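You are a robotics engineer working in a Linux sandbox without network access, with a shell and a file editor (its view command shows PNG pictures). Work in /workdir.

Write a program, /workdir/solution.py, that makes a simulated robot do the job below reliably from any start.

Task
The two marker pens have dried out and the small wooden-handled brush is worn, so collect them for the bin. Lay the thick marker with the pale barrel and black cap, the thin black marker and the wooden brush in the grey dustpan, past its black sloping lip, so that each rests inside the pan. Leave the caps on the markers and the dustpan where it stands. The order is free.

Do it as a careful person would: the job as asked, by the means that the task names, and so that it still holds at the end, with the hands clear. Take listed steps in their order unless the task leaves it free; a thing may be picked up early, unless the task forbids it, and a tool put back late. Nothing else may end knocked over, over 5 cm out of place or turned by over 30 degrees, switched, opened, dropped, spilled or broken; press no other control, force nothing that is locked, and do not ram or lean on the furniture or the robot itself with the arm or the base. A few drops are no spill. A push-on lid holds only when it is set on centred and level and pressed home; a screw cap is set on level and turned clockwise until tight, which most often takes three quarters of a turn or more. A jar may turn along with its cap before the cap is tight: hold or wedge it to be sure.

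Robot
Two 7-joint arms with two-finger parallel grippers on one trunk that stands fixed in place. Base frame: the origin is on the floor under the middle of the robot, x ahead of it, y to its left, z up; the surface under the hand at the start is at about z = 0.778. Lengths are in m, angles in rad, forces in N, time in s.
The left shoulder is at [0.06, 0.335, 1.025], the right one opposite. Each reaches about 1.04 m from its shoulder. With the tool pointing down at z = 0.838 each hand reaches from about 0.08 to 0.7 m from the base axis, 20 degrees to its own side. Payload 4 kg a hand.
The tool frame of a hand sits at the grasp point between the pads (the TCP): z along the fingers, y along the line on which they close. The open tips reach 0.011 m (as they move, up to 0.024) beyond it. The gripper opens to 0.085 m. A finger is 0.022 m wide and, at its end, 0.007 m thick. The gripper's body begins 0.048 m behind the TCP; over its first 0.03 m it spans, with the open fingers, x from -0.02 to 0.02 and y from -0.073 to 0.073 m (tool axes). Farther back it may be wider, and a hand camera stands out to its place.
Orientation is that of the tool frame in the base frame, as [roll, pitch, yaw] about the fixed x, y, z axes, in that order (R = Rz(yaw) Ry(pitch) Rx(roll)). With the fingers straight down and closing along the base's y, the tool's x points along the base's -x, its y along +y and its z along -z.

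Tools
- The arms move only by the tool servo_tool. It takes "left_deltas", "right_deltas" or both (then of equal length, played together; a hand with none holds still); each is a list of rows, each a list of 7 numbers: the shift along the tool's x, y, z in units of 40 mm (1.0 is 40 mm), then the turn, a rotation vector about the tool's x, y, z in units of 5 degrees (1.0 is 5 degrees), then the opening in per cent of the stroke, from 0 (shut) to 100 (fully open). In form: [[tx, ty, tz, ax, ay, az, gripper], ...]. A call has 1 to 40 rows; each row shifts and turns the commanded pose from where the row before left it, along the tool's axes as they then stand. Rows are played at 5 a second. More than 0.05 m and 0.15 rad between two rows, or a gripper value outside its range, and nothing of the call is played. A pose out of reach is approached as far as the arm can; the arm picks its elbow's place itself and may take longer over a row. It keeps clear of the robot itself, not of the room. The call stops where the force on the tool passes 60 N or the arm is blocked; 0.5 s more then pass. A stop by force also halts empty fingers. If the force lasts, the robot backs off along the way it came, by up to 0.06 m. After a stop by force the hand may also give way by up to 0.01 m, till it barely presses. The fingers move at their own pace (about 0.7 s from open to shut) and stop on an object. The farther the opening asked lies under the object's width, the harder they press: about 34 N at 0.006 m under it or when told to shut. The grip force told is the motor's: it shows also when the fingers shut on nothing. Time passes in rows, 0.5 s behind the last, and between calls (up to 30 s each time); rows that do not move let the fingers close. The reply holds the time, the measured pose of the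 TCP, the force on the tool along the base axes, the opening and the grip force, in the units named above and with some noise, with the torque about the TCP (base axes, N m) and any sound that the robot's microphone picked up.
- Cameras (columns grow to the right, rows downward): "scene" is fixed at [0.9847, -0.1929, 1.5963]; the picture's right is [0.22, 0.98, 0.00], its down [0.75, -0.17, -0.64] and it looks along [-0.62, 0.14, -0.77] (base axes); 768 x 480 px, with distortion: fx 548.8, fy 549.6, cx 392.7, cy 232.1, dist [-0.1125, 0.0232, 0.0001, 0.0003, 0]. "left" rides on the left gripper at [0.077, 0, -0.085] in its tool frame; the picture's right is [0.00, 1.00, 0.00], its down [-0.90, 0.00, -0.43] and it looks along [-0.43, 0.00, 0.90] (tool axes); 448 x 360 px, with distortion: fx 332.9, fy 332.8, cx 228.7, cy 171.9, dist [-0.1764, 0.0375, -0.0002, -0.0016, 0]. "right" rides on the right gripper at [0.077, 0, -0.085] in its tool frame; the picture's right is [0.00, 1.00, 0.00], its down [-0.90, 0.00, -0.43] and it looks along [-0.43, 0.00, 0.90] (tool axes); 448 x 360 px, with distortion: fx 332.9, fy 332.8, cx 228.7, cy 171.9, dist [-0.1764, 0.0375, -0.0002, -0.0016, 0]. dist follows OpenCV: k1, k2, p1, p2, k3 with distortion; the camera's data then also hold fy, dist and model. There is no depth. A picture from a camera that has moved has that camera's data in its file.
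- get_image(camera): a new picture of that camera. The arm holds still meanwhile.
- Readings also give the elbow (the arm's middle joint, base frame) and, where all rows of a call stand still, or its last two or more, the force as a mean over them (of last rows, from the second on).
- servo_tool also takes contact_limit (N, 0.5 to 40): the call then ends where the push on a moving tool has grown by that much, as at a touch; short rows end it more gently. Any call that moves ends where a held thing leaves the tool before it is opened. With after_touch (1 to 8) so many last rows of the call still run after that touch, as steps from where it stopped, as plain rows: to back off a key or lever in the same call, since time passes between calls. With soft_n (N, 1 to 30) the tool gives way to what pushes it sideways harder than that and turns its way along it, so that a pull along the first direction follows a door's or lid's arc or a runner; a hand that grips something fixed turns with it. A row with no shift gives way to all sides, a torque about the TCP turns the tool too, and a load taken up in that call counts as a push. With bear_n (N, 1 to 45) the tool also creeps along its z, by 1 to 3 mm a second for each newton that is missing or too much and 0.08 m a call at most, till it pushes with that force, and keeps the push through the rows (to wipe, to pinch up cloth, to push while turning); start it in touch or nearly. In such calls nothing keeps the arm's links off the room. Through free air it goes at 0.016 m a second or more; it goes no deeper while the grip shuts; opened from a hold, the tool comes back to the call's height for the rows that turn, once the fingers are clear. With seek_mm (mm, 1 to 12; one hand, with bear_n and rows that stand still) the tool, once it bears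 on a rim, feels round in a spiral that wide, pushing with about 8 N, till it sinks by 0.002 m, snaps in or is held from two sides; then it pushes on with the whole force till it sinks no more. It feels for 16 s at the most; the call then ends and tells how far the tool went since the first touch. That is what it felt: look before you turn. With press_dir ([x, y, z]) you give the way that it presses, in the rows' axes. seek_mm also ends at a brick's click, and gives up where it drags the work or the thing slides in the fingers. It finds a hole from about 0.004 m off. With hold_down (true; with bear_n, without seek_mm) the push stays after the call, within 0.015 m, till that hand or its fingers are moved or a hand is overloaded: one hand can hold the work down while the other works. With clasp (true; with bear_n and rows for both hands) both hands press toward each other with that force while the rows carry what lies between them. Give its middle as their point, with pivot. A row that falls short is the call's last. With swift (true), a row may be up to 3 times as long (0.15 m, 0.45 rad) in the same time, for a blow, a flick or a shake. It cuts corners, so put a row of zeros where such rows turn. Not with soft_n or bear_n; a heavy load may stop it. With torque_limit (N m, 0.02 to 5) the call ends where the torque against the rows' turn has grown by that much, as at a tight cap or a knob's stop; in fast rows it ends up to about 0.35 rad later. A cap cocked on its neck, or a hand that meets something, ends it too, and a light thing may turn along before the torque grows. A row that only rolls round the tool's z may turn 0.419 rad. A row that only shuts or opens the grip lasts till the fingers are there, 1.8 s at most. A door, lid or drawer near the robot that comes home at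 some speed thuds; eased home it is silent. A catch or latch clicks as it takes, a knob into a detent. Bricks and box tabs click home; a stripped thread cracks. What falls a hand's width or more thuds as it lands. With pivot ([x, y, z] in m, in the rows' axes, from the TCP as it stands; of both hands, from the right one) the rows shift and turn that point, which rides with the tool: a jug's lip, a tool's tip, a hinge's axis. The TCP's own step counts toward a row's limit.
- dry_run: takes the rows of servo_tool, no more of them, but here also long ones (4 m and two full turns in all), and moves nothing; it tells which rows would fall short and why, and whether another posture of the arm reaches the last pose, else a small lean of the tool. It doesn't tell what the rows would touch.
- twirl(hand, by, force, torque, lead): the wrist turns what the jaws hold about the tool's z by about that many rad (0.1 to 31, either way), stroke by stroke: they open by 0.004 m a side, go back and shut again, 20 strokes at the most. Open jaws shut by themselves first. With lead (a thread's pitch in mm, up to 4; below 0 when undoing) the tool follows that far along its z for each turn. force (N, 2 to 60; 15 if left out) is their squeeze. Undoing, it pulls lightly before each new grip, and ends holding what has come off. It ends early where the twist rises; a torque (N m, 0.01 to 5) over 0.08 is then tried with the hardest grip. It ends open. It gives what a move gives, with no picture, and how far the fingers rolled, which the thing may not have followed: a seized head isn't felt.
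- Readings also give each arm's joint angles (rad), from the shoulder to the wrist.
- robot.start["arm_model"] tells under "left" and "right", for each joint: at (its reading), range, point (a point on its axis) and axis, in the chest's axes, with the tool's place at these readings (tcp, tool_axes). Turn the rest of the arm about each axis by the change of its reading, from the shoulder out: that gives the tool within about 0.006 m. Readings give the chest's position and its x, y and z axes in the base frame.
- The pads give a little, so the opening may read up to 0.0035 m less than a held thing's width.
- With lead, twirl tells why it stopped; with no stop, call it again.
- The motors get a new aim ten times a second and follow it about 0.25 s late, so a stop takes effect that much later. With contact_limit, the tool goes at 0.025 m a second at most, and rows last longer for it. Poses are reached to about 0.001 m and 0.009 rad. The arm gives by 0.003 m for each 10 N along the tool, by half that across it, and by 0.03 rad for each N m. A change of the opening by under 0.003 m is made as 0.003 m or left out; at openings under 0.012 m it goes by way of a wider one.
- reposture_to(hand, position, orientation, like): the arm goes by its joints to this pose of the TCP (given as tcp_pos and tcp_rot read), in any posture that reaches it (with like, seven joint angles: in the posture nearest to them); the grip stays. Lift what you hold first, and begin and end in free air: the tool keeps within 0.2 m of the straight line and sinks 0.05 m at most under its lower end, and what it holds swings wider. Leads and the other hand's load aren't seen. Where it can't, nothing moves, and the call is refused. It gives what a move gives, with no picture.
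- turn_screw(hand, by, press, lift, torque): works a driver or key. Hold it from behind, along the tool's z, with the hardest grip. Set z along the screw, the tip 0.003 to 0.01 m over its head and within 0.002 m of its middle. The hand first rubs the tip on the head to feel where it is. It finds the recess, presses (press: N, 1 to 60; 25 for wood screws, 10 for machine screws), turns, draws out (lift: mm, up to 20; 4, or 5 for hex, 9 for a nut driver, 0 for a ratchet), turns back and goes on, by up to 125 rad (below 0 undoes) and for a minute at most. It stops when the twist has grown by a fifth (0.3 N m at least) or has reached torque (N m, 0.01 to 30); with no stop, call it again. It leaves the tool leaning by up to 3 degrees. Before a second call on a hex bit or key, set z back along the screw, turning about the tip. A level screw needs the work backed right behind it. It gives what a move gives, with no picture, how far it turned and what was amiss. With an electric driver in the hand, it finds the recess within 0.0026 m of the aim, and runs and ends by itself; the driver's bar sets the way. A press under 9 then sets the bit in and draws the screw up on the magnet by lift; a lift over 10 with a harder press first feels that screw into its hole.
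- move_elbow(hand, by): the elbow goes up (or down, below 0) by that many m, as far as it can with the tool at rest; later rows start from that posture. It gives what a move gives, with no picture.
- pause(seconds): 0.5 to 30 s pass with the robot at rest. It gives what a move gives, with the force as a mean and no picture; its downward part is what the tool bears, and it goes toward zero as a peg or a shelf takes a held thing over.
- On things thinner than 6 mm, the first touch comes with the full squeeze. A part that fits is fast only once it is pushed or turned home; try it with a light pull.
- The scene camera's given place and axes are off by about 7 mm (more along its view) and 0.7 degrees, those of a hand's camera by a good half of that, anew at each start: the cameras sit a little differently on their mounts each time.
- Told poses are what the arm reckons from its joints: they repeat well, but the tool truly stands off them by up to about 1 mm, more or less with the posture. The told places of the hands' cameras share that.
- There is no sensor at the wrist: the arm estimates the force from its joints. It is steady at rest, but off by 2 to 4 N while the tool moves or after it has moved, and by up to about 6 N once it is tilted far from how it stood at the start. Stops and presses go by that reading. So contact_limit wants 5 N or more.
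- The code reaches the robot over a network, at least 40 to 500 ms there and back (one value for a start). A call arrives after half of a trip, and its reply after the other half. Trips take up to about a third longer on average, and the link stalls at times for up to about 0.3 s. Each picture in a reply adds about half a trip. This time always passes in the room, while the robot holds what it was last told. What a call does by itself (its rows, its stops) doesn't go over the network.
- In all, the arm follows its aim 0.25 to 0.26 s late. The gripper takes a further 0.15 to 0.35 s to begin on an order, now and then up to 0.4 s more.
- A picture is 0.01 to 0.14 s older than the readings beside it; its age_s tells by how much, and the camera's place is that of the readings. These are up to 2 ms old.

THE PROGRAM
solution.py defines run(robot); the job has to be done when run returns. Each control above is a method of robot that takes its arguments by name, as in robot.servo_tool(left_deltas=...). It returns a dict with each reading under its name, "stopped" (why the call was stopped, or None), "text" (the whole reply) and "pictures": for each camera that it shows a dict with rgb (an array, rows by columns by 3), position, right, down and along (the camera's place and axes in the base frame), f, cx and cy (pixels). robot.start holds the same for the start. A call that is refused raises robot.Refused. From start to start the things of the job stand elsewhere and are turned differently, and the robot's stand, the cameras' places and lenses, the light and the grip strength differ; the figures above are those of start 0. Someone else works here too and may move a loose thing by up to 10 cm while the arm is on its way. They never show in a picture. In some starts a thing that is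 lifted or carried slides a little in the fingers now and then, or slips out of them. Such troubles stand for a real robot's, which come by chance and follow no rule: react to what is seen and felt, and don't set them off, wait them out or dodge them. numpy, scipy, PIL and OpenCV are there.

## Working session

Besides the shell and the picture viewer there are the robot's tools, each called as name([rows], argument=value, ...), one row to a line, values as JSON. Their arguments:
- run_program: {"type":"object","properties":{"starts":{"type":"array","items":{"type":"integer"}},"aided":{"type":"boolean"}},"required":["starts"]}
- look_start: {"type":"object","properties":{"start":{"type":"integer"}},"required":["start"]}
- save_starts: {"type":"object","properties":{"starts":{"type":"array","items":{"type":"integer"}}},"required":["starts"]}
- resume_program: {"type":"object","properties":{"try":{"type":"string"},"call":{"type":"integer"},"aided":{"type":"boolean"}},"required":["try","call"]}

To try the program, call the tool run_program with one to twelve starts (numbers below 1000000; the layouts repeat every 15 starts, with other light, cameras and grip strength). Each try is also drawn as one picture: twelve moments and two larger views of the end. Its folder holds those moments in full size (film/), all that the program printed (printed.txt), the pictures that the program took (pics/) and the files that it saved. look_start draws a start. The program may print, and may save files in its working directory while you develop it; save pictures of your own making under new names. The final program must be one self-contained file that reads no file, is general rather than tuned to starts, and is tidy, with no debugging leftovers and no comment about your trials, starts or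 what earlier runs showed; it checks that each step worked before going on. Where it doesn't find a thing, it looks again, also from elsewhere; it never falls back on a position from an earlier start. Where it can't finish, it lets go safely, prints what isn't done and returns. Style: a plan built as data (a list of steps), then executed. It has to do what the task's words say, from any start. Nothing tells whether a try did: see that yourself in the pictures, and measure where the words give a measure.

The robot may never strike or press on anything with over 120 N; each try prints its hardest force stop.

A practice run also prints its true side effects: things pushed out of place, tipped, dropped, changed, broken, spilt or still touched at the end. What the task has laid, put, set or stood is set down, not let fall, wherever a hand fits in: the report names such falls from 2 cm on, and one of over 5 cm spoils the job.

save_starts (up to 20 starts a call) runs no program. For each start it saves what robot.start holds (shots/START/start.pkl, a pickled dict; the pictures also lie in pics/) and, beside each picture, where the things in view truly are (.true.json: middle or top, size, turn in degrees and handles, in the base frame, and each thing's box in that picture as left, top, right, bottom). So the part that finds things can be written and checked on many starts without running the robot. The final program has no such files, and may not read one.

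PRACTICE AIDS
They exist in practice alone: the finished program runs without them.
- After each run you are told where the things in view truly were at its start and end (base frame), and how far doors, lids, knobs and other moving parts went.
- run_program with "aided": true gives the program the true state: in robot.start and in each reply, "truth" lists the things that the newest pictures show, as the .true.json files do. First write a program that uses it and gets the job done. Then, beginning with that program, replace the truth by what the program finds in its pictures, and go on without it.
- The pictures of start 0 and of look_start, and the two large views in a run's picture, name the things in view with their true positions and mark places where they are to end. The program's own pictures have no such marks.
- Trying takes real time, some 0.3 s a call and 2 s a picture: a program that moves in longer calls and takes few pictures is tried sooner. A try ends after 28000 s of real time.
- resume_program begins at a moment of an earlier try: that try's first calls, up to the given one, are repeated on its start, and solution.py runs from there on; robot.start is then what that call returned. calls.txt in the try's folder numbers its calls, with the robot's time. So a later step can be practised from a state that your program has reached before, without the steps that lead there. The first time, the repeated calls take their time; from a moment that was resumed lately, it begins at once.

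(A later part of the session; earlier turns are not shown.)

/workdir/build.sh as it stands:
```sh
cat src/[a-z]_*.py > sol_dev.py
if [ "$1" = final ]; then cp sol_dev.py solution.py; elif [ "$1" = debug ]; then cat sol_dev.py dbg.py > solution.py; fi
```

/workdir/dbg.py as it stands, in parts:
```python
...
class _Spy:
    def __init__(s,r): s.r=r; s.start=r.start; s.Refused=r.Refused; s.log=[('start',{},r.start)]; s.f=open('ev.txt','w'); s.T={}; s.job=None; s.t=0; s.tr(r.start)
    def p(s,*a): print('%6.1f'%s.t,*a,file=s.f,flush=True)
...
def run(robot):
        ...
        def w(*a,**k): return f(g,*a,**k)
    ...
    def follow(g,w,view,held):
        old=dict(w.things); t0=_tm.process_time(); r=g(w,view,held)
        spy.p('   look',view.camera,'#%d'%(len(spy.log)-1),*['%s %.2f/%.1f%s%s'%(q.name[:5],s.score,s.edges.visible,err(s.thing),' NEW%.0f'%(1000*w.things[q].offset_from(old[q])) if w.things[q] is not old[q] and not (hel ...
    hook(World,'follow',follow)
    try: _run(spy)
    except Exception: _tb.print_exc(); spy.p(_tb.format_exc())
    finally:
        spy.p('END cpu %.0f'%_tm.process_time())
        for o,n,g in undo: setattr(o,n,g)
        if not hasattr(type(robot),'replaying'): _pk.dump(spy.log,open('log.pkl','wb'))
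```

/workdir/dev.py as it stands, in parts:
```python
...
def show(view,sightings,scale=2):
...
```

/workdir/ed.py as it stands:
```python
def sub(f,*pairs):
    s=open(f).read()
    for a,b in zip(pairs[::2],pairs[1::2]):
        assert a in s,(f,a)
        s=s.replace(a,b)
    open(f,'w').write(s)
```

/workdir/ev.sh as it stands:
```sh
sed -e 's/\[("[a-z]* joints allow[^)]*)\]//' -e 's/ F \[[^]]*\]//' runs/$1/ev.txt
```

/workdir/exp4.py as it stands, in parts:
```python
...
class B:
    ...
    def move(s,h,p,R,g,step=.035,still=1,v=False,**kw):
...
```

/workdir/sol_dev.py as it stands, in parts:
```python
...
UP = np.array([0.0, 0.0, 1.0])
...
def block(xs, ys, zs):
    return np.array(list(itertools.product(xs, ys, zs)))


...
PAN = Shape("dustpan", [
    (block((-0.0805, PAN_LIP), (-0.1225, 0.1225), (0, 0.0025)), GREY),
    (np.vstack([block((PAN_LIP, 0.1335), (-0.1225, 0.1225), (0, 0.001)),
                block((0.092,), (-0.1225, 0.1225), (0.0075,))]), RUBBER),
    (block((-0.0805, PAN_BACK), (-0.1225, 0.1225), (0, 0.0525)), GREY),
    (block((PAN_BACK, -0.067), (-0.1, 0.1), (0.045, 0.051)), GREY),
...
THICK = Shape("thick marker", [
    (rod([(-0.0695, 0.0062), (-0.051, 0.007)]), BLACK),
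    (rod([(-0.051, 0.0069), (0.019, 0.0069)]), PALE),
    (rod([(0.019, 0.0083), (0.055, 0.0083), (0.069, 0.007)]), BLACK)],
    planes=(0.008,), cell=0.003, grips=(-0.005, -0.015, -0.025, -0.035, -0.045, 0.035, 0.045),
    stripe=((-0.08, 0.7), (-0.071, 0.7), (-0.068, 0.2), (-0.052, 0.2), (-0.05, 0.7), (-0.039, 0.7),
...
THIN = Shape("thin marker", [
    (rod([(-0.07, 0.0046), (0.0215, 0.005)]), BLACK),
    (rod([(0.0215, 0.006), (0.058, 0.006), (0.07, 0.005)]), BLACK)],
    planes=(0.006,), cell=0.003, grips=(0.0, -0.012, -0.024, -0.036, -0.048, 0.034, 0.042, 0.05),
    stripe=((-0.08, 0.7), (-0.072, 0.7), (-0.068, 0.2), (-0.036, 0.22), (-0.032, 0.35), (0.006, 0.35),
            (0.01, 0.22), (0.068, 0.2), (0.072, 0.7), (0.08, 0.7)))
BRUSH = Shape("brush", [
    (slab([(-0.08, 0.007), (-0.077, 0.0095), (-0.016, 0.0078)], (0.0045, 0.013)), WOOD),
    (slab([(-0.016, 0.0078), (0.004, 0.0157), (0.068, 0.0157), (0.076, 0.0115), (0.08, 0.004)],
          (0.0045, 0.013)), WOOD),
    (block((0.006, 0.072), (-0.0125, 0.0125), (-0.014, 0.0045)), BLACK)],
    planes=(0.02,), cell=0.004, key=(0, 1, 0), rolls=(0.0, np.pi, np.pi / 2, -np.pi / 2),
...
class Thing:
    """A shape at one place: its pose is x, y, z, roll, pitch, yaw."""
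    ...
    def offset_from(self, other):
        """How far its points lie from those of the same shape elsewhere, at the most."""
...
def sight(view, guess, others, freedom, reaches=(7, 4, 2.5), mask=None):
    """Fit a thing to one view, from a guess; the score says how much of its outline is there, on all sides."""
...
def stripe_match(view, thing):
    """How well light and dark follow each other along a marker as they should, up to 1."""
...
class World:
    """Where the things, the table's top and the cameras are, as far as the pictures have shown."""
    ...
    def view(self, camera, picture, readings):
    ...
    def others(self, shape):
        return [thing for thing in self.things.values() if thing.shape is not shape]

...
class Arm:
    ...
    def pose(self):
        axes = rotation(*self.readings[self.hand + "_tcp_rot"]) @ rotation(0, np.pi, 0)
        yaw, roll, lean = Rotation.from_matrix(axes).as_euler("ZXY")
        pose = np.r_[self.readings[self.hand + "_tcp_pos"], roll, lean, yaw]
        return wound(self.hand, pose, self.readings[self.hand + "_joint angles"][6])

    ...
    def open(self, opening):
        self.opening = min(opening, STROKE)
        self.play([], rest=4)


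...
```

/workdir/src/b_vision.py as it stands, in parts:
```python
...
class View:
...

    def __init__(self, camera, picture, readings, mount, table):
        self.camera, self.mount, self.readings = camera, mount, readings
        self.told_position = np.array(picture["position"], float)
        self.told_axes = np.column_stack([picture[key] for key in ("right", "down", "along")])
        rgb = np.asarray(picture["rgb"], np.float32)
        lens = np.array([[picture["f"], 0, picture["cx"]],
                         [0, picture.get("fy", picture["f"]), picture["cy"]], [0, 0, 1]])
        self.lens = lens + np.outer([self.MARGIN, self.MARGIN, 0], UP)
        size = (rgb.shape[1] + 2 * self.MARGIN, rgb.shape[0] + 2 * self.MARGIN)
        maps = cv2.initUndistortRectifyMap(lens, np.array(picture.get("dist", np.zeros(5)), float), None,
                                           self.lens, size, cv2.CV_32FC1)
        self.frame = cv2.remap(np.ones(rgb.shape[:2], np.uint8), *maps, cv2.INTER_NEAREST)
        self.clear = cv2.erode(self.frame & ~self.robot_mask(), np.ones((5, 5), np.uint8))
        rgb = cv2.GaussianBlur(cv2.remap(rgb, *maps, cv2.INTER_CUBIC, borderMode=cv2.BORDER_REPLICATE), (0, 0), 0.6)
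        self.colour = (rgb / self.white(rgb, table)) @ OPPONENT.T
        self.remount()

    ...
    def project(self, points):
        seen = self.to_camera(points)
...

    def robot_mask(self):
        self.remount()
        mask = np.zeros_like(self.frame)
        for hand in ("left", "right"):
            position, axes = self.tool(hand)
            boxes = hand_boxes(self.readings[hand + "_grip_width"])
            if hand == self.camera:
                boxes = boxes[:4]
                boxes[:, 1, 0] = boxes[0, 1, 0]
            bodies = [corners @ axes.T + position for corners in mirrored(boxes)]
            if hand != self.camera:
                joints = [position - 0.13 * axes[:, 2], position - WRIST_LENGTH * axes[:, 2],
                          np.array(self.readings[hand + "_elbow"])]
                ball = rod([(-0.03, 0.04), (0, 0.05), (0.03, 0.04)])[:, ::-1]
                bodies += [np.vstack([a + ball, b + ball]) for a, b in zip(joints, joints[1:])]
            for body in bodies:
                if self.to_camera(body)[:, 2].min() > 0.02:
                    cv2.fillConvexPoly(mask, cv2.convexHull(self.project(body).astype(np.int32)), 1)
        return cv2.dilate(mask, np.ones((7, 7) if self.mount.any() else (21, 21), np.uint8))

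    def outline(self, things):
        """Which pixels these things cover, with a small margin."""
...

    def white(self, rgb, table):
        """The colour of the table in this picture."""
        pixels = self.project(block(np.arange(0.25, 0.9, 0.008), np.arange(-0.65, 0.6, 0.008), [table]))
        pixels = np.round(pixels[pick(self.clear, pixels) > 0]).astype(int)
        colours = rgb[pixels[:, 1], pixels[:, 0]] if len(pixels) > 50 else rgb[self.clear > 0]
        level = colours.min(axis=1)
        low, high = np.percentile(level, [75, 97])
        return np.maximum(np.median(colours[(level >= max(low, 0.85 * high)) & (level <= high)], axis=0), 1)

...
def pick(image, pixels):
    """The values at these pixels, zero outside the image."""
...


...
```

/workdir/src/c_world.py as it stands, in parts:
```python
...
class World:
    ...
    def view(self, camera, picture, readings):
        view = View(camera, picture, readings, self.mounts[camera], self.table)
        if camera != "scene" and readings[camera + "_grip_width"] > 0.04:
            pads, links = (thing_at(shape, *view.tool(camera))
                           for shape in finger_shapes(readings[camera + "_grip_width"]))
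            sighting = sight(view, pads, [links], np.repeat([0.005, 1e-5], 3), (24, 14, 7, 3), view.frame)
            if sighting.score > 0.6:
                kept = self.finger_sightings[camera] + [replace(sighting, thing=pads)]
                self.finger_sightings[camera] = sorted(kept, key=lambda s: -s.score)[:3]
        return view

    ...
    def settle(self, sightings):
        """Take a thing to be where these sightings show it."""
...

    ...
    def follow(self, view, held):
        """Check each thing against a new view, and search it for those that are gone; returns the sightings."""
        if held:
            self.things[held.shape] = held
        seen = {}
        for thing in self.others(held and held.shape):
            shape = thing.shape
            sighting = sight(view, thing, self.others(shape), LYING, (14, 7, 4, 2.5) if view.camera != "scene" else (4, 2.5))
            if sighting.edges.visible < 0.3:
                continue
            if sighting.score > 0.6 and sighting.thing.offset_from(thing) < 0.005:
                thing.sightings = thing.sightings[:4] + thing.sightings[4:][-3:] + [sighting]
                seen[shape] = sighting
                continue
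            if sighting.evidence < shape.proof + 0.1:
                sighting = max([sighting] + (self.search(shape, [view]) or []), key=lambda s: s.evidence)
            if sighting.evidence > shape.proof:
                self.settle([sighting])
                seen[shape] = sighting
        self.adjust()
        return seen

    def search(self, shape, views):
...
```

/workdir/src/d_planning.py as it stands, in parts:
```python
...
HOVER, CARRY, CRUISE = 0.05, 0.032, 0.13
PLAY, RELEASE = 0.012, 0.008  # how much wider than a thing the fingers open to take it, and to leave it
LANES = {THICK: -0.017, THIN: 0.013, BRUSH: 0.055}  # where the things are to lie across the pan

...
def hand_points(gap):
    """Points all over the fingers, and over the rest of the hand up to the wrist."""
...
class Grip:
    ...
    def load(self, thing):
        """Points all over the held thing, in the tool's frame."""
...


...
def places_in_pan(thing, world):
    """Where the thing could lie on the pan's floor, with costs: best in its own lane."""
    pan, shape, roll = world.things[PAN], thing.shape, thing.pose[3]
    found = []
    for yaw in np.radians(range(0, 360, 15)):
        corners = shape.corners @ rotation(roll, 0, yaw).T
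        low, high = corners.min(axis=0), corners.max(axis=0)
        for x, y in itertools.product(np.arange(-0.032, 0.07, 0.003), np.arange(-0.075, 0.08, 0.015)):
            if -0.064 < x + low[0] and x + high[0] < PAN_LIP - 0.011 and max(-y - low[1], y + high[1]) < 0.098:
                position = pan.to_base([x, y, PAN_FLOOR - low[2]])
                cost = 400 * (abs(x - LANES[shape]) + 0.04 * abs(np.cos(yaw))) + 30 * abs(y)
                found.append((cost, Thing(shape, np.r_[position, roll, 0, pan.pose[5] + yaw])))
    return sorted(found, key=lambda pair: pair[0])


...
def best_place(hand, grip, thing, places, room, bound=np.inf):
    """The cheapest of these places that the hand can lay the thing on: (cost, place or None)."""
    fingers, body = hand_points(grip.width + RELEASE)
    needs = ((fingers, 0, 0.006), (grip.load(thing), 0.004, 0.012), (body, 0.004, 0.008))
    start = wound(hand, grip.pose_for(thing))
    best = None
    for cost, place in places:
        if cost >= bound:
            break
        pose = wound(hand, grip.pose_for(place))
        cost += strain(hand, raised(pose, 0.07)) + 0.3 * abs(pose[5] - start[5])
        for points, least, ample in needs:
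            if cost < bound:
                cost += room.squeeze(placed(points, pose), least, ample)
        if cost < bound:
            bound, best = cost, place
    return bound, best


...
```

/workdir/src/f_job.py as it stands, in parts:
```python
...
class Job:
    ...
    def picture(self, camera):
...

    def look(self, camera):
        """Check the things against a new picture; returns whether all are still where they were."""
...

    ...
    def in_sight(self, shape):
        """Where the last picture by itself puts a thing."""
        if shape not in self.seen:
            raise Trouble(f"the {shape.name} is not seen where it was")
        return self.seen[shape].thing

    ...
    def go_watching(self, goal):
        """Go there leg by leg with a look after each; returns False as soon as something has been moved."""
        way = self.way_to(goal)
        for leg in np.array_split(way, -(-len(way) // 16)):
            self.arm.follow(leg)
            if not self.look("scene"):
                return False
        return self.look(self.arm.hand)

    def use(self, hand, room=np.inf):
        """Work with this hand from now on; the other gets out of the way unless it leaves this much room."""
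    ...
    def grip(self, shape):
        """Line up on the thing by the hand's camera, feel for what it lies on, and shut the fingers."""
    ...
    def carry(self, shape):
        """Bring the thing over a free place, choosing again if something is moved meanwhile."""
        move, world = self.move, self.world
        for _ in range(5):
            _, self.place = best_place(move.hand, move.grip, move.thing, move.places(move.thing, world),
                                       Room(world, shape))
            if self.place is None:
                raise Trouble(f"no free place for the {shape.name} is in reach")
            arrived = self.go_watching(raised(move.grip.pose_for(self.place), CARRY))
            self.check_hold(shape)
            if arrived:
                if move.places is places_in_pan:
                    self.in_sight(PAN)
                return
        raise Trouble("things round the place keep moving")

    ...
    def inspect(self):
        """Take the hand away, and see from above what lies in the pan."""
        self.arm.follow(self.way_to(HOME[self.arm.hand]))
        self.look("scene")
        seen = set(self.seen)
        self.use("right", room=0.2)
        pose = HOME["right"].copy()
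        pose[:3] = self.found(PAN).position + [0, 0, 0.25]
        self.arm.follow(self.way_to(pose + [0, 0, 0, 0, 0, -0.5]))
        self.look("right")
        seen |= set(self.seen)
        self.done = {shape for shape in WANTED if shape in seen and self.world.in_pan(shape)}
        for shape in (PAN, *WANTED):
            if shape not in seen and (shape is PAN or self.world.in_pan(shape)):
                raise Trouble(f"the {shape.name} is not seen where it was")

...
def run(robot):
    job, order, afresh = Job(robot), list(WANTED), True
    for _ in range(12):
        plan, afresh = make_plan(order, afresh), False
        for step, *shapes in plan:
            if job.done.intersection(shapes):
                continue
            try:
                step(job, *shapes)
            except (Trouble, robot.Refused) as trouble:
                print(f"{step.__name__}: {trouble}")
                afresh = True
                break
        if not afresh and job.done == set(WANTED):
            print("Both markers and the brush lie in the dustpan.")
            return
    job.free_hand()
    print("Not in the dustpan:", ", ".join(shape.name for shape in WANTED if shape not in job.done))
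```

View /workdir/v/a.png

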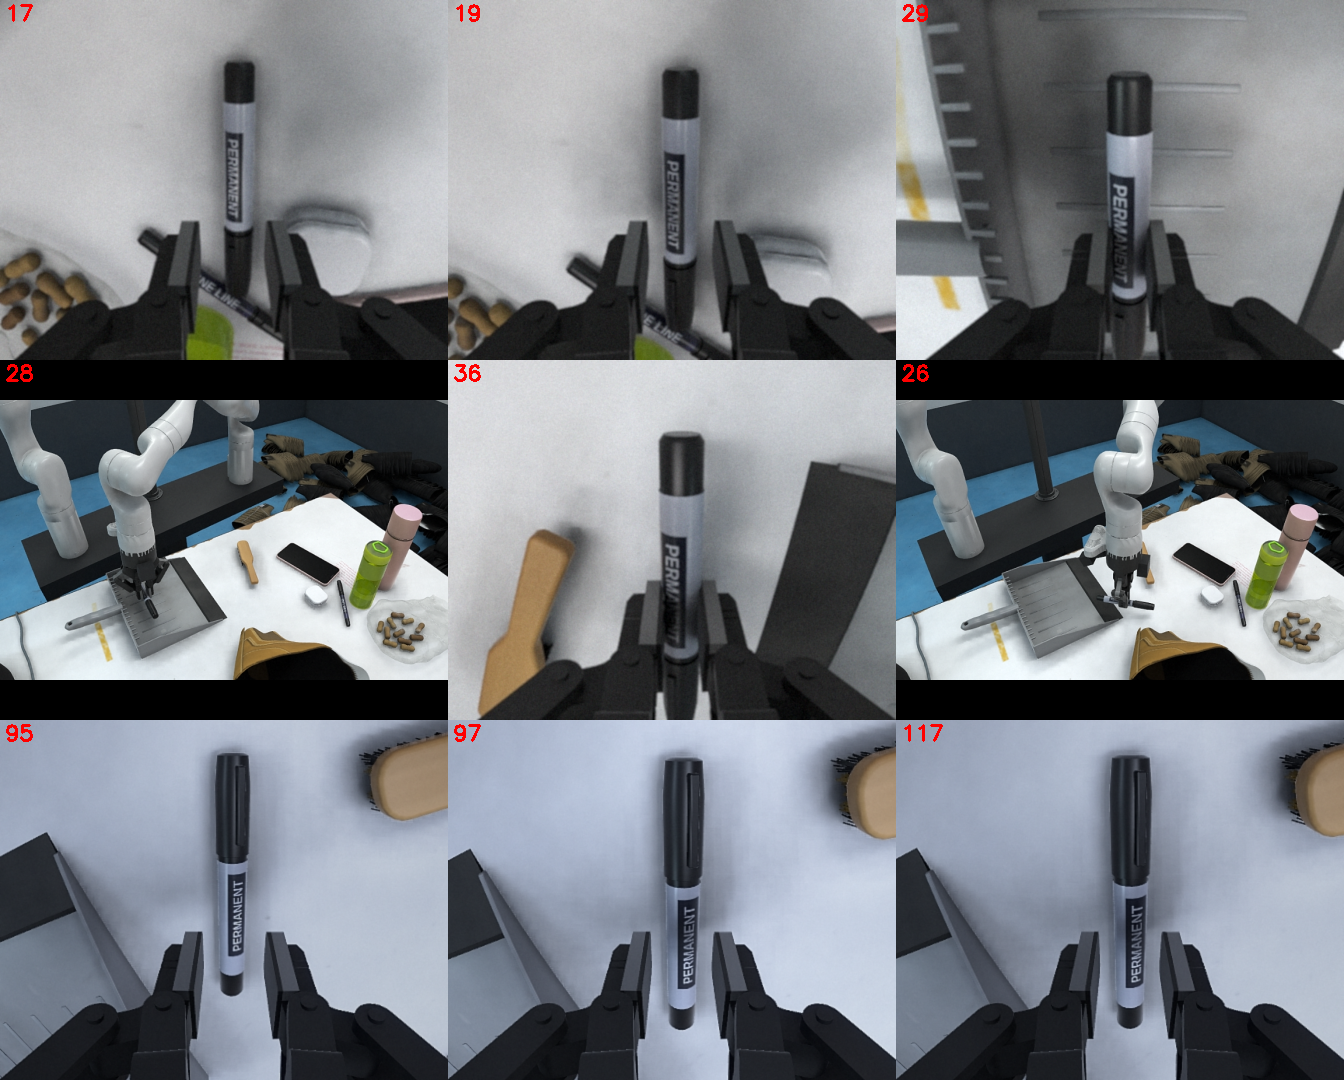

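```bash
cd /workdir && python - <<'E'
from ed import sub
sub('src/b_vision.py',
'mount, table):\n        self.camera','mount, table, pan):\n        self.camera',
'''        self.lens = lens + np.outer([self.MARGIN, self.MARGIN, 0], UP)
        size = (rgb.shape[1] + 2 * self.MARGIN, rgb.shape[0] + 2 * self.MARGIN)
''','''        scale = np.clip((self.told_position[2] - table) / 0.3, 0.4, 1)  # the models are too rough for close-ups
        if scale < 1:
            rgb = cv2.GaussianBlur(rgb, (0, 0), 0.35 / scale)
        self.lens = np.diag([scale, scale, 1]) @ (lens + np.outer([self.MARGIN, self.MARGIN, 0], UP))
        size = tuple(int(scale * (length + 2 * self.MARGIN)) for length in rgb.shape[1::-1])
''',
'self.white(rgb, table))','self.white(rgb, table, pan))',
'''        self.clear = cv2.erode(self.frame & ~self.robot_mask(), np.ones((5, 5), np.uint8))
''','''        doubt = int(scale * (7 if mount.any() else 21)) | 1
        robot = cv2.dilate(self.robot_mask(), np.ones((doubt, doubt), np.uint8))
        self.clear = cv2.erode(self.frame & ~robot, np.ones((5, 5), np.uint8))
''',
'''        return cv2.dilate(mask, np.ones((7, 7) if self.mount.any() else (21, 21), np.uint8))
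''','''        return mask
''',
'''    def white(self, rgb, table):
        """The colour of the table in this picture."""
        pixels = self.project(block(np.arange(0.25, 0.9, 0.008), np.arange(-0.65, 0.6, 0.008), [table]))
        pixels = np.round(pixels[pick(self.clear, pixels) > 0]).astype(int)
        colours = rgb[pixels[:, 1], pixels[:, 0]] if len(pixels) > 50 else rgb[self.clear > 0]
''','''    def white(self, rgb, table, pan):
        """The colour of the table in this picture; where the pan fills it, as reckoned from the pan's grey."""
        pixels = self.project(block(np.arange(0.25, 0.9, 0.008), np.arange(-0.65, 0.6, 0.008), [table]))
        columns, rows = np.round(pixels[pick(self.clear, pixels) > 0]).astype(int).T
        colours = rgb[rows, columns]
        on_pan = self.outline([pan] if pan else [])[rows, columns]
        if len(colours) < 50:
            colours = rgb[self.clear > 0]
        elif on_pan.mean() > 0.8:
            colours = colours[on_pan] / 0.58
''')
sub('src/c_world.py',
'self.mounts[camera], self.table)','self.mounts[camera], self.table, self.things.get(PAN))',
'readings[camera + "_grip_width"] > 0.04:','readings[camera + "_grip_width"] > 0.07:',
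'''                self.settle([sighting])
                seen[shape] = sighting
''','''                self.settle([sighting])
                seen[shape] = sighting
            elif expected:
                seen[shape] = None
''',
'''            if sighting.evidence < shape.proof + 0.1:
''','''            expected = sighting.edges.visible > 0.5
            if sighting.evidence < shape.proof + 0.1:
''')
sub('src/d_planning.py',
'0.012, 0.008  # how','0.012, 0.007  # how',
'{THICK: -0.017, THIN: 0.013, BRUSH: 0.055}','{THICK: -0.018, THIN: 0.013, BRUSH: 0.053}',
'np.arange(-0.032, 0.07, 0.003)','np.arange(-0.033, 0.07, 0.002)',
'''    fingers, body = hand_points(grip.width + RELEASE)
    needs = ((fingers, 0, 0.006), (grip.load(thing), 0.004, 0.012), (body, 0.004, 0.008))
''','''    needs = ((hand_points(grip.width)[0], 0, 0.004), (grip.load(thing), 0.004, 0.012),
             (hand_points(grip.width + RELEASE)[1], 0.004, 0.008))
''')
sub('src/f_job.py',
'''        if shape not in self.seen:
''','''        if not self.seen.get(shape):
''',
'''            if not self.look("scene"):
                return False
''','''            if not self.look("scene"):
                return False
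            if PAN in self.seen and self.arm.holding and self.move.places is places_in_pan:
                self.in_sight(PAN)
''',
'''                if move.places is places_in_pan:
                    self.in_sight(PAN)
''','',
'seen = set(self.seen)','seen = set(filter(self.seen.get, self.seen))','seen |= set(self.seen)','seen |= set(filter(self.seen.get, self.seen))',
'for _ in range(12):','for _ in range(4):')
sub('dbg.py',"else '') for q,s in r.items()]","else '') if s else 'LOST:'+q.name[:5] for q,s in r.items()]")
E
sh build.sh debug
```

```text
(no output)
```

run_program(starts=[1,0,8], aided=true)

```text
start 1: the program ran to its end; ended at 172 s after 82 calls; force stops 0; side effects: none; picture: runs/008_start1/film.png
truly, at the start (base frame, m): thick marker middle [0.711, 0.055, 0.783], turned 1.0 degrees; dustpan top [0.439, -0.233, 0.78], turned 84.0 degrees; thin marker middle [0.719, 0.134, 0.78], turned -129.0 degrees; suede brush middle [0.473, 0.03, 0.789], turned 154.0 degrees; flask cap middle [0.732, 0.271, 0.98], turned -96.0 degrees; bottle cap middle [0.738, 0.175, 0.947], turned -96.0 degrees; mobile phone middle [0.566, 0.164, 0.78], turned -80.0 degrees; vacuum flask middle [0.732, 0.271, 0.872], turned -96.0 degrees; drinking bottle middle [0.738, 0.175, 0.861], turned -96.0 degrees; dustpan middle [0.435, -0.271, 0.807], turned 84.0 degrees; thin marker cap middle [0.68, 0.166, 0.782], turned -129.0 degrees; earbud case lid middle [0.663, 0.092, 0.793], turned to -0.0 degrees (shut 0.0, open 105.0); earbud case middle [0.663, 0.092, 0.782], turned -96.0 degrees; thick marker cap middle [0.71, 0.105, 0.784], turned 1.0 degrees; peanut middle [0.817, 0.147, 0.782], turned -66.0 degrees; peanut middle [0.824,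 0.208, 0.782], turned 43.0 degrees
truly, at the end (base frame, m): thick marker middle [0.431, -0.251, 0.786], turned -98.0 degrees; dustpan top [0.439, -0.233, 0.78], turned 84.0 degrees; thin marker middle [0.446, -0.22, 0.784], turned -96.0 degrees; suede brush middle [0.461, -0.183, 0.793], turned 173.0 degrees; dustpan middle [0.435, -0.271, 0.807], turned 84.0 degrees; thick marker cap middle [0.48, -0.257, 0.787], turned -98.0 degrees; thin marker cap middle [0.396, -0.215, 0.786], turned -96.0 degrees; flask cap middle [0.732, 0.271, 0.98], turned -96.0 degrees; bottle cap middle [0.738, 0.175, 0.947], turned -96.0 degrees; vacuum flask middle [0.732, 0.271, 0.872], turned -96.0 degrees; single boot upper from beside the row middle [0.758, -0.121, 0.829]; mobile phone middle [0.566, 0.164, 0.78], turned -80.0 degrees; drinking bottle middle [0.738, 0.175, 0.861], turned -96.0 degrees
truly, parts that move: earbud case lid turns from 0 (shut) to 105 (open) degrees: -0 at the start, -0 to -0 on the way, -0 at the end
Both markers and the brush lie in the dustpan.

start 0: the program ran to its end; ended at 199 s after 94 calls; force stops 0; side effects: none; picture: runs/008_start0/film.png
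truly, at the start (base frame, m): thick marker middle [0.664, 0.07, 0.785], turned 2.0 degrees; dustpan top [0.437, -0.348, 0.783], turned 172.0 degrees; thin marker middle [0.67, 0.149, 0.783], turned -128.0 degrees; suede brush middle [0.399, 0.02, 0.792], turned -101.0 degrees; bottle cap middle [0.688, 0.19, 0.95], turned -95.0 degrees; dustpan middle [0.474, -0.354, 0.81], turned 172.0 degrees; mobile phone middle [0.517, 0.176, 0.783], turned -79.0 degrees; flask cap middle [0.681, 0.286, 0.982], turned -95.0 degrees; earbud case lid middle [0.615, 0.106, 0.796], turned to -0.0 degrees (shut 0.0, open 105.0); single boot upper from beside the row middle [0.714, -0.105, 0.831]; drinking bottle middle [0.688, 0.19, 0.864], turned -95.0 degrees; earbud case middle [0.615, 0.106, 0.784], turned -95.0 degrees; thin marker cap middle [0.631, 0.18, 0.785], turned -128.0 degrees; vacuum flask middle [0.681, 0.286, 0.875], turned -95.0 degrees; thick marker cap middle [0.662, 0.119, 0.787], turned 2.0 degrees; innermost boot upper from the row middle [0.778, -0.431, 0.822]
truly, at the end (base frame, m): thick marker middle [0.452, -0.356, 0.789], turned -10.0 degrees; dustpan top [0.437, -0.348, 0.783], turned 172.0 degrees; thin marker middle [0.422, -0.336, 0.787], turned 172.0 degrees; suede brush middle [0.383, -0.343, 0.796], turned 81.0 degrees; dustpan middle [0.474, -0.354, 0.81], turned 172.0 degrees; thick marker cap middle [0.461, -0.307, 0.79], turned -10.0 degrees; thin marker cap middle [0.43, -0.286, 0.788], turned 172.0 degrees; flask cap middle [0.681, 0.286, 0.982], turned -95.0 degrees; bottle cap middle [0.688, 0.19, 0.95], turned -95.0 degrees; top boot upper from the left pile of two middle [0.425, -0.642, 0.853]; bottom boot upper from the left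 pile of two middle [0.426, -0.643, 0.844]; tie cord middle [0.588, -0.545, 0.771]; vacuum flask middle [0.681, 0.286, 0.875], turned -95.0 degrees; drinking bottle middle [0.688, 0.19, 0.864], turned -95.0 degrees; mobile phone middle [0.517, 0.176, 0.783], turned -79.0 degrees; innermost boot upper from the row middle [0.778, -0.431, 0.822]
truly, parts that move: earbud case lid turns from 0 (shut) to 105 (open) degrees: -0 at the start, -0 to -0 on the way, -0 at the end
Both markers and the brush lie in the dustpan.

start 8: the program ran to its end; ended at 227 s after 106 calls; force stops 0; side effects: none; picture: runs/008_start8/film.png
truly, at the start (base frame, m): thick marker middle [0.716, 0.225, 0.792], turned 14.0 degrees; dustpan top [0.479, -0.154, 0.79], turned -175.0 degrees; thin marker middle [0.706, 0.303, 0.79], turned -116.0 degrees; suede brush middle [0.466, 0.128, 0.799], turned -91.0 degrees; dustpan middle [0.517, -0.151, 0.817], turned -175.0 degrees; bottle cap middle [0.716, 0.348, 0.957], turned -84.0 degrees; flask cap middle [0.689, 0.44, 0.989], turned -84.0 degrees; mobile phone middle [0.55, 0.299, 0.79], turned -68.0 degrees; earbud case lid middle [0.661, 0.251, 0.803], turned to -0.0 degrees (shut 0.0, open 105.0); drinking bottle middle [0.716, 0.348, 0.871], turned -84.0 degrees; earbud case middle [0.661, 0.25, 0.791], turned -84.0 degrees; thin marker cap middle [0.661, 0.326, 0.792], turned -116.0 degrees; vacuum flask middle [0.689, 0.44, 0.882], turned -84.0 degrees; thick marker cap middle [0.704, 0.273, 0.794], turned 14.0 degrees; peanut middle [0.799, 0.339, 0.791], turned -53.0 degrees; single boot upper from beside the row middle [0.801, 0.064, 0.838]
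truly, at the end (base frame, m): thick marker middle [0.497, -0.162, 0.796], turned 4.0 degrees; dustpan top [0.479, -0.154, 0.79], turned -175.0 degrees; thin marker middle [0.465, -0.148, 0.794], turned -174.0 degrees; suede brush middle [0.426, -0.159, 0.803], turned -85.0 degrees; dustpan middle [0.517, -0.151, 0.817], turned -175.0 degrees; thick marker cap middle [0.493, -0.112, 0.797], turned 4.0 degrees; thin marker cap middle [0.46, -0.098, 0.795], turned -174.0 degrees; flask cap middle [0.689, 0.44, 0.989], turned -84.0 degrees; bottle cap middle [0.716, 0.348, 0.957], turned -84.0 degrees; mobile phone middle [0.55, 0.299, 0.79], turned -68.0 degrees; drinking bottle middle [0.716, 0.348, 0.871], turned -84.0 degrees; vacuum flask middle [0.689, 0.44, 0.882], turned -84.0 degrees; earbud case lid middle [0.661, 0.251, 0.803], turned to -0.0 degrees (shut 0.0, open 105.0); earbud case middle [0.661, 0.25, 0.791], turned -84.0 degrees; top boot upper from the left pile of two middle [0.626, -0.521, 0.86]; bottom boot upper from the left pile of two middle [0.627, -0.521, 0.851]
truly, parts that move: earbud case lid turns from 0 (shut) to 105 (open) degrees: -0 at the start, -0 to -0 on the way, -0 at the end
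confirm: the thin marker is not seen where it was
confirm: the brush is not seen where it was
Both markers and the brush lie in the dustpan.
```

```bash
cd /workdir; for s in 1 0 8; do echo == $s; sh ev.sh 008_start$s | grep "look left\|look right\| move \|MOVED\|TROUBLE\|lies\|LOST\|NEW\|END" | sed 's/ cpu.*//' | cut -c1-200; done
```

```text
== 1
  35.0    look scene #16 dustp 0.85/1.0/e3.4 bottl 0.79/0.8/e1.8 flask 0.76/0.7/e2.0 LOST:thick brush 0.98/1.0/e2.1
  35.0    look left #17 earbu 0.80/0.4/e1.1 thick 0.80/1.0/e2.0
  35.0   move left places_in_pan along -0.005 w 0.0133 [ 0.  0. -4.] clear [6.0, 20.0]
  37.7    look left #19 thick 0.79/1.0/e2.1 thin  0.81/0.4/e6.8
  55.7    look left #29
  66.4    look left #33 dustp 0.99/0.3/e0.9 thick 0.83/0.9/e2.7
  66.4   lies [-0.017  0.001  0.012] -90.0
  79.0    look left #41 bottl 0.63/0.4/e0.5 earbu 0.99/1.0/e0.3 thin  0.90/1.0/e2.7
  79.0   move left places_in_pan along 0.042 w 0.0120 [ 0. 24. -4.] clear [4.0, 6.0]
  81.3    look left #43 earbu 0.97/1.0/e0.4 thin  0.80/0.9/e3.2
  99.9    look left #53 thick 0.95/0.8/e2.1
 110.6    look left #57 dustp 0.85/0.4/e1.5 thick 0.95/0.7/e2.4 thin  0.72/1.0/e2.4
 110.6   lies [0.014 0.    0.009] 90.0
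 128.2    look left #64 brush 0.94/0.9/e1.4
 128.2   move left places_in_pan along 0.018 w 0.0314 [0. 0. 0.] clear [30.0, 30.0]
 130.4    look left #66 brush 0.94/0.9/e1.7
 147.1    look scene #73 dustp 0.90/0.8/e1.7 bottl 0.82/1.0/e2.7 flask 0.75/0.7/e1.4 phone 1.00/1.0/e1.5 earbu 0.99/1.0/e0.6 thick 0.71/1.0/e2.4 LOST:thin 
 147.1    look left #74 thick 0.85/0.8/e3.1 LOST:thin 
 157.9    look left #78 thick 0.90/0.9/e2.8 thin  0.72/0.8/e3.0 brush 0.94/0.9/e2.6
 157.9   lies [ 0.052 -0.015  0.017] 90.0
 171.6    look right #82 dustp 0.93/0.9/e1.4 thick 0.94/1.0/e1.1 thin  0.77/1.0/e2.7 brush 1.00/1.0/e1.4
 171.6 END
== 0
  40.6    look right #17 earbu 0.99/1.0/e0.2 thick 0.92/1.0/e2.3 thin  0.89/0.6/e3.2
  40.6   move right places_in_pan along -0.005 w 0.0133 [180.  12.   4.] clear [8.0, 22.0]
  42.9    look right #19 earbu 0.99/1.0/e0.1 thick 0.81/1.0/e2.5 thin  0.88/0.5/e2.8
  64.6    look right #31
  74.6    look right #35 dustp 0.97/0.3/e3.4 thick 0.83/0.8/e2.6
  74.6   lies [-0.017  0.     0.012] -91.0
  92.8    look left #44 bottl 0.68/0.4/e0.2 earbu 1.00/1.0/e0.2 thin  0.95/1.0/e2.8
  92.8   move left places_in_pan along 0.042 w 0.0120 [ 0. 30. -4.] clear [2.0, 12.0]
  95.1    look left #46 earbu 0.97/1.0/e0.6 thin  0.91/1.0/e3.4
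 115.9    look left #58 thick 0.92/0.8/e2.7
 126.3    look left #62 dustp 1.00/0.4/e1.8 thick 0.80/0.8/e2.1 thin  0.89/1.0/e1.7
 126.3   lies [ 0.016 -0.015  0.01 ] -90.0
 149.2    look left #71 brush 0.94/0.9/e1.7
 149.2   move left places_in_pan along 0.018 w 0.0314 [ 0. 12.  0.] clear [30.0, 30.0]
 151.1    look left #73 brush 0.94/0.9/e1.5
 174.4    look left #85 thick 0.86/0.9/e3.8 NEW5 thin  0.67/0.5/e1.6
 184.7    look left #89 thick 0.90/0.9/e2.5 thin  0.65/0.5/e1.4 brush 0.94/1.0/e1.4
 184.7   lies [0.054 0.001 0.018] -90.0
 194.2    look scene #92 dustp 0.87/1.0/e2.9 bottl 0.76/1.0/e1.2 flask 0.67/0.8/e1.0 phone 1.00/1.0/e0.8 earbu 0.93/1.0/e1.0 thick 0.91/1.0/e3.9 NEW5 thin  0.99/1.0/e3.3 brush 1.00/1.0/e3.5
 199.1    look right #94 dustp 0.75/0.7/e5.7 thick 0.95/1.0/e2.8 thin  0.94/1.0/e2.9 brush 1.00/1.0/e0.8
 199.1 END
== 8
  34.4    look left #17 earbu 0.86/0.4/e2.1 thick 0.75/1.0/e3.4 thin  0.89/0.5/e5.0
  34.4   move left places_in_pan along -0.005 w 0.0133 [0. 0. 0.] clear [4.0, 24.0]
  36.5    look left #19 thick 0.75/1.0/e3.7 thin  0.78/0.4/e5.6
  58.1    look left #31
  68.5    look left #35 dustp 0.92/0.4/e3.0 thick 0.76/1.0/e1.8
  68.5   lies [-0.018  0.003  0.012] -90.0
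  79.9    look left #41 earbu 0.83/0.5/e2.9 thin  0.91/0.8/e3.1
  79.9   move left places_in_pan along -0.048 w 0.0088 [ 0. -6. -8.] clear [20.0, 10.0]
  82.1    look left #43 thin  0.81/1.0/e2.5
 104.6    look left #55 thick 0.84/0.5/e3.3
 115.1    look left #59 dustp 0.84/0.5/e3.7 thick 0.86/0.6/e2.1 LOST:thin 
 115.1   TROUBLE confirm the thin marker is not seen where it was
 157.7    look left #75 brush 1.00/1.0/e1.3
 157.7   move left places_in_pan along 0.018 w 0.0314 [180.   0.   0.] clear [30.0, 30.0]
 159.6    look left #77 brush 1.00/1.0/e1.0
 178.4    look left #87 thick 0.69/0.8/e3.0 thin  0.66/0.4/e3.7
 188.3    look left #91 thick 0.78/0.9/e1.2 LOST:brush
 188.3   TROUBLE confirm the brush is not seen where it was
 226.3    look right #106 dustp 0.83/0.9/e2.4 thick 0.95/1.0/e2.6 thin  0.94/1.0/e3.2 brush 1.00/1.0/e1.8
 226.3 END
```

View /workdir/runs/008_start8/film.png

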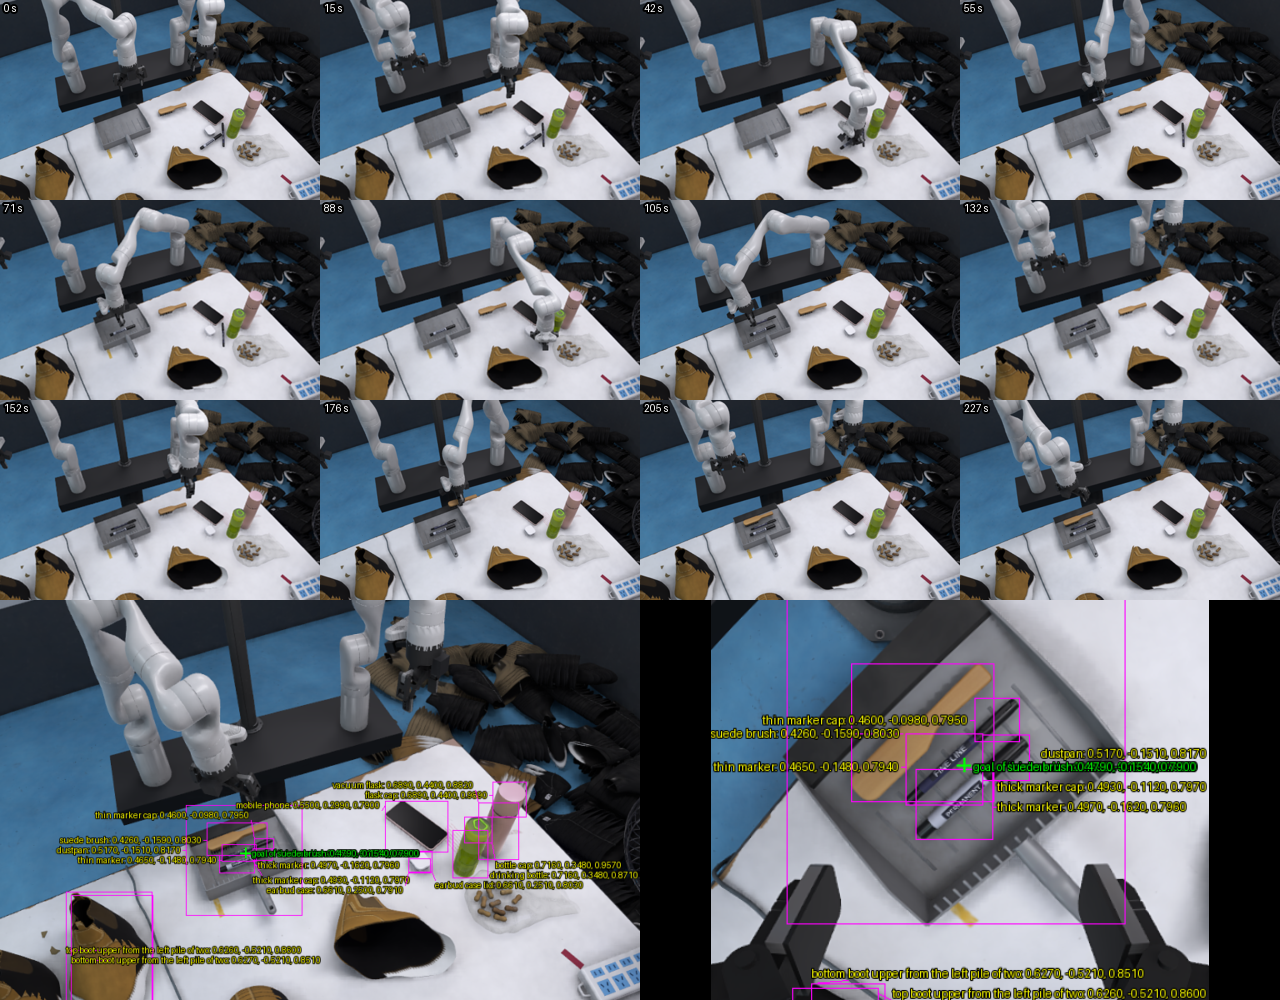

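```bash
cd /workdir && python - <<'E'
from ed import sub
sub('dbg.py',"        old=dict(w.things); t0","        spy.looks.append((len(spy.log)-1,view.camera,view.readings,w.table,{c:m.copy() for c,m in w.mounts.items()},{q.name:t.pose.copy() for q,t in w.things.items()},held and (held.shape.name,held.pose),dict(spy.T)))\n        old=dict(w.things); t0",
"s.T={}; s.job","s.T={}; s.looks=[]; s.job",
"        if not hasattr(type(robot),'replaying'):","        _pk.dump(spy.looks,open('looks.pkl','wb'))\n        if not hasattr(type(robot),'replaying'):")
E
sh build.sh debug
cat > replay.py <<'E'
import sys,os,pickle; sys.path.insert(0,'/workdir'); import solution
class R:
    replaying=True
    class Refused(Exception): pass
    def __init__(s): s.L=pickle.load(open('log.pkl','rb')); s.start=s.L[0][2]; s.i=0
    def __getattr__(s,n):
        def f(**k):
            s.i+=1; assert s.L[s.i][0]==n,(s.i,n); return s.L[s.i][2]
        return f
for d in sys.argv[1:]: os.chdir('/workdir/runs/'+d); solution.run(R())
E
python replay.py 008_start8 008_start1 008_start0
cat > lk.py <<'E'
from dev import *; import sol_dev as S, sys
BY={q.name:q for q in S.SHAPES}
def looks(run):
    L=pickle.load(open(f'runs/{run}/log.pkl','rb'))
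    for i,cam,rd,table,mounts,poses,held,T in pickle.load(open(f'runs/{run}/looks.pkl','rb')):
        def make(i=i,cam=cam,rd=rd,table=table,mounts=mounts,poses=poses,held=held):
            W=S.World(); W.table=table; W.mounts=mounts; W.things={BY[n]:S.Thing(BY[n],p.copy()) for n,p in poses.items()}
            h=held and S.Thing(BY[held[0]],held[1])
            if h: W.things[h.shape]=h
            return W,W.view(cam,L[i][2]['pictures'][cam],rd),h
        yield i,cam,T,make
if __name__=='__main__':
    ims=[]
    for a in sys.argv[1:]:
        run,ks=a.split(':'); ks=list(map(int,ks.split(',')))
        for i,cam,T,make in looks(run):
            if i in ks:
                W,V,h=make(); ss=[S.sight(V,t,W.others(q),S.LYING,(7,4,2.5)) for q,t in W.things.items()]
                print(run,i,[(s.thing.shape.name[:5],round(float(s.score),2),round(float(s.edges.visible),1),round(float(S.stripe_match(V,s.thing)),2),round(1000*float(s.thing.offset_from(W.things[s.thing.shape])))) for s in ss if s.edges.visible>.2])
                im=show(V,ss,488/V.frame.shape[1]*1.3); ims.append(np.pad(im,((0,530-im.shape[0]),(0,640-im.shape[1]),(0,0))))
    while len(ims)%2: ims.append(ims[0]*0)
    cv2.imwrite('v/a.png',np.vstack([np.hstack(ims[i:i+2]) for i in range(0,len(ims),2)]))
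E
python lk.py 008_start8:59,91,19 008_start1:74,57,43
```

```text
confirm: the thin marker is not seen where it was
confirm: the brush is not seen where it was
Both markers and the brush lie in the dustpan.
Both markers and the brush lie in the dustpan.
Both markers and the brush lie in the dustpan.
008_start8 19 [('earbu', 0.88, 0.3, 1.0, 1), ('thick', 0.75, 1.0, 0.94, 2), ('thin ', 0.84, 0.4, 0.97, 3)]
008_start8 59 [('dustp', 0.85, 0.5, 1.0, 3), ('thick', 0.86, 0.6, 0.88, 1), ('thin ', 0.49, 0.7, 0.5, 2)]
008_start8 91 [('dustp', 0.87, 0.3, 1.0, 6), ('thick', 0.78, 0.9, 0.92, 1), ('thin ', 0.46, 0.5, 0.72, 5), ('brush', 0.51, 1.0, 1.0, 0)]
008_start1 43 [('bottl', 0.81, 0.3, 1.0, 0), ('earbu', 0.97, 1.0, 1.0, 1), ('thin ', 0.8, 0.9, 0.91, 1)]
008_start1 57 [('dustp', 0.85, 0.4, 1.0, 2), ('thick', 0.95, 0.7, 0.97, 1), ('thin ', 0.72, 1.0, 0.76, 2)]
008_start1 74 [('thick', 0.85, 0.8, 0.93, 1), ('thin ', 0.67, 0.6, 0.91, 11), ('brush', 0.87, 0.6, 1.0, 1)]
```

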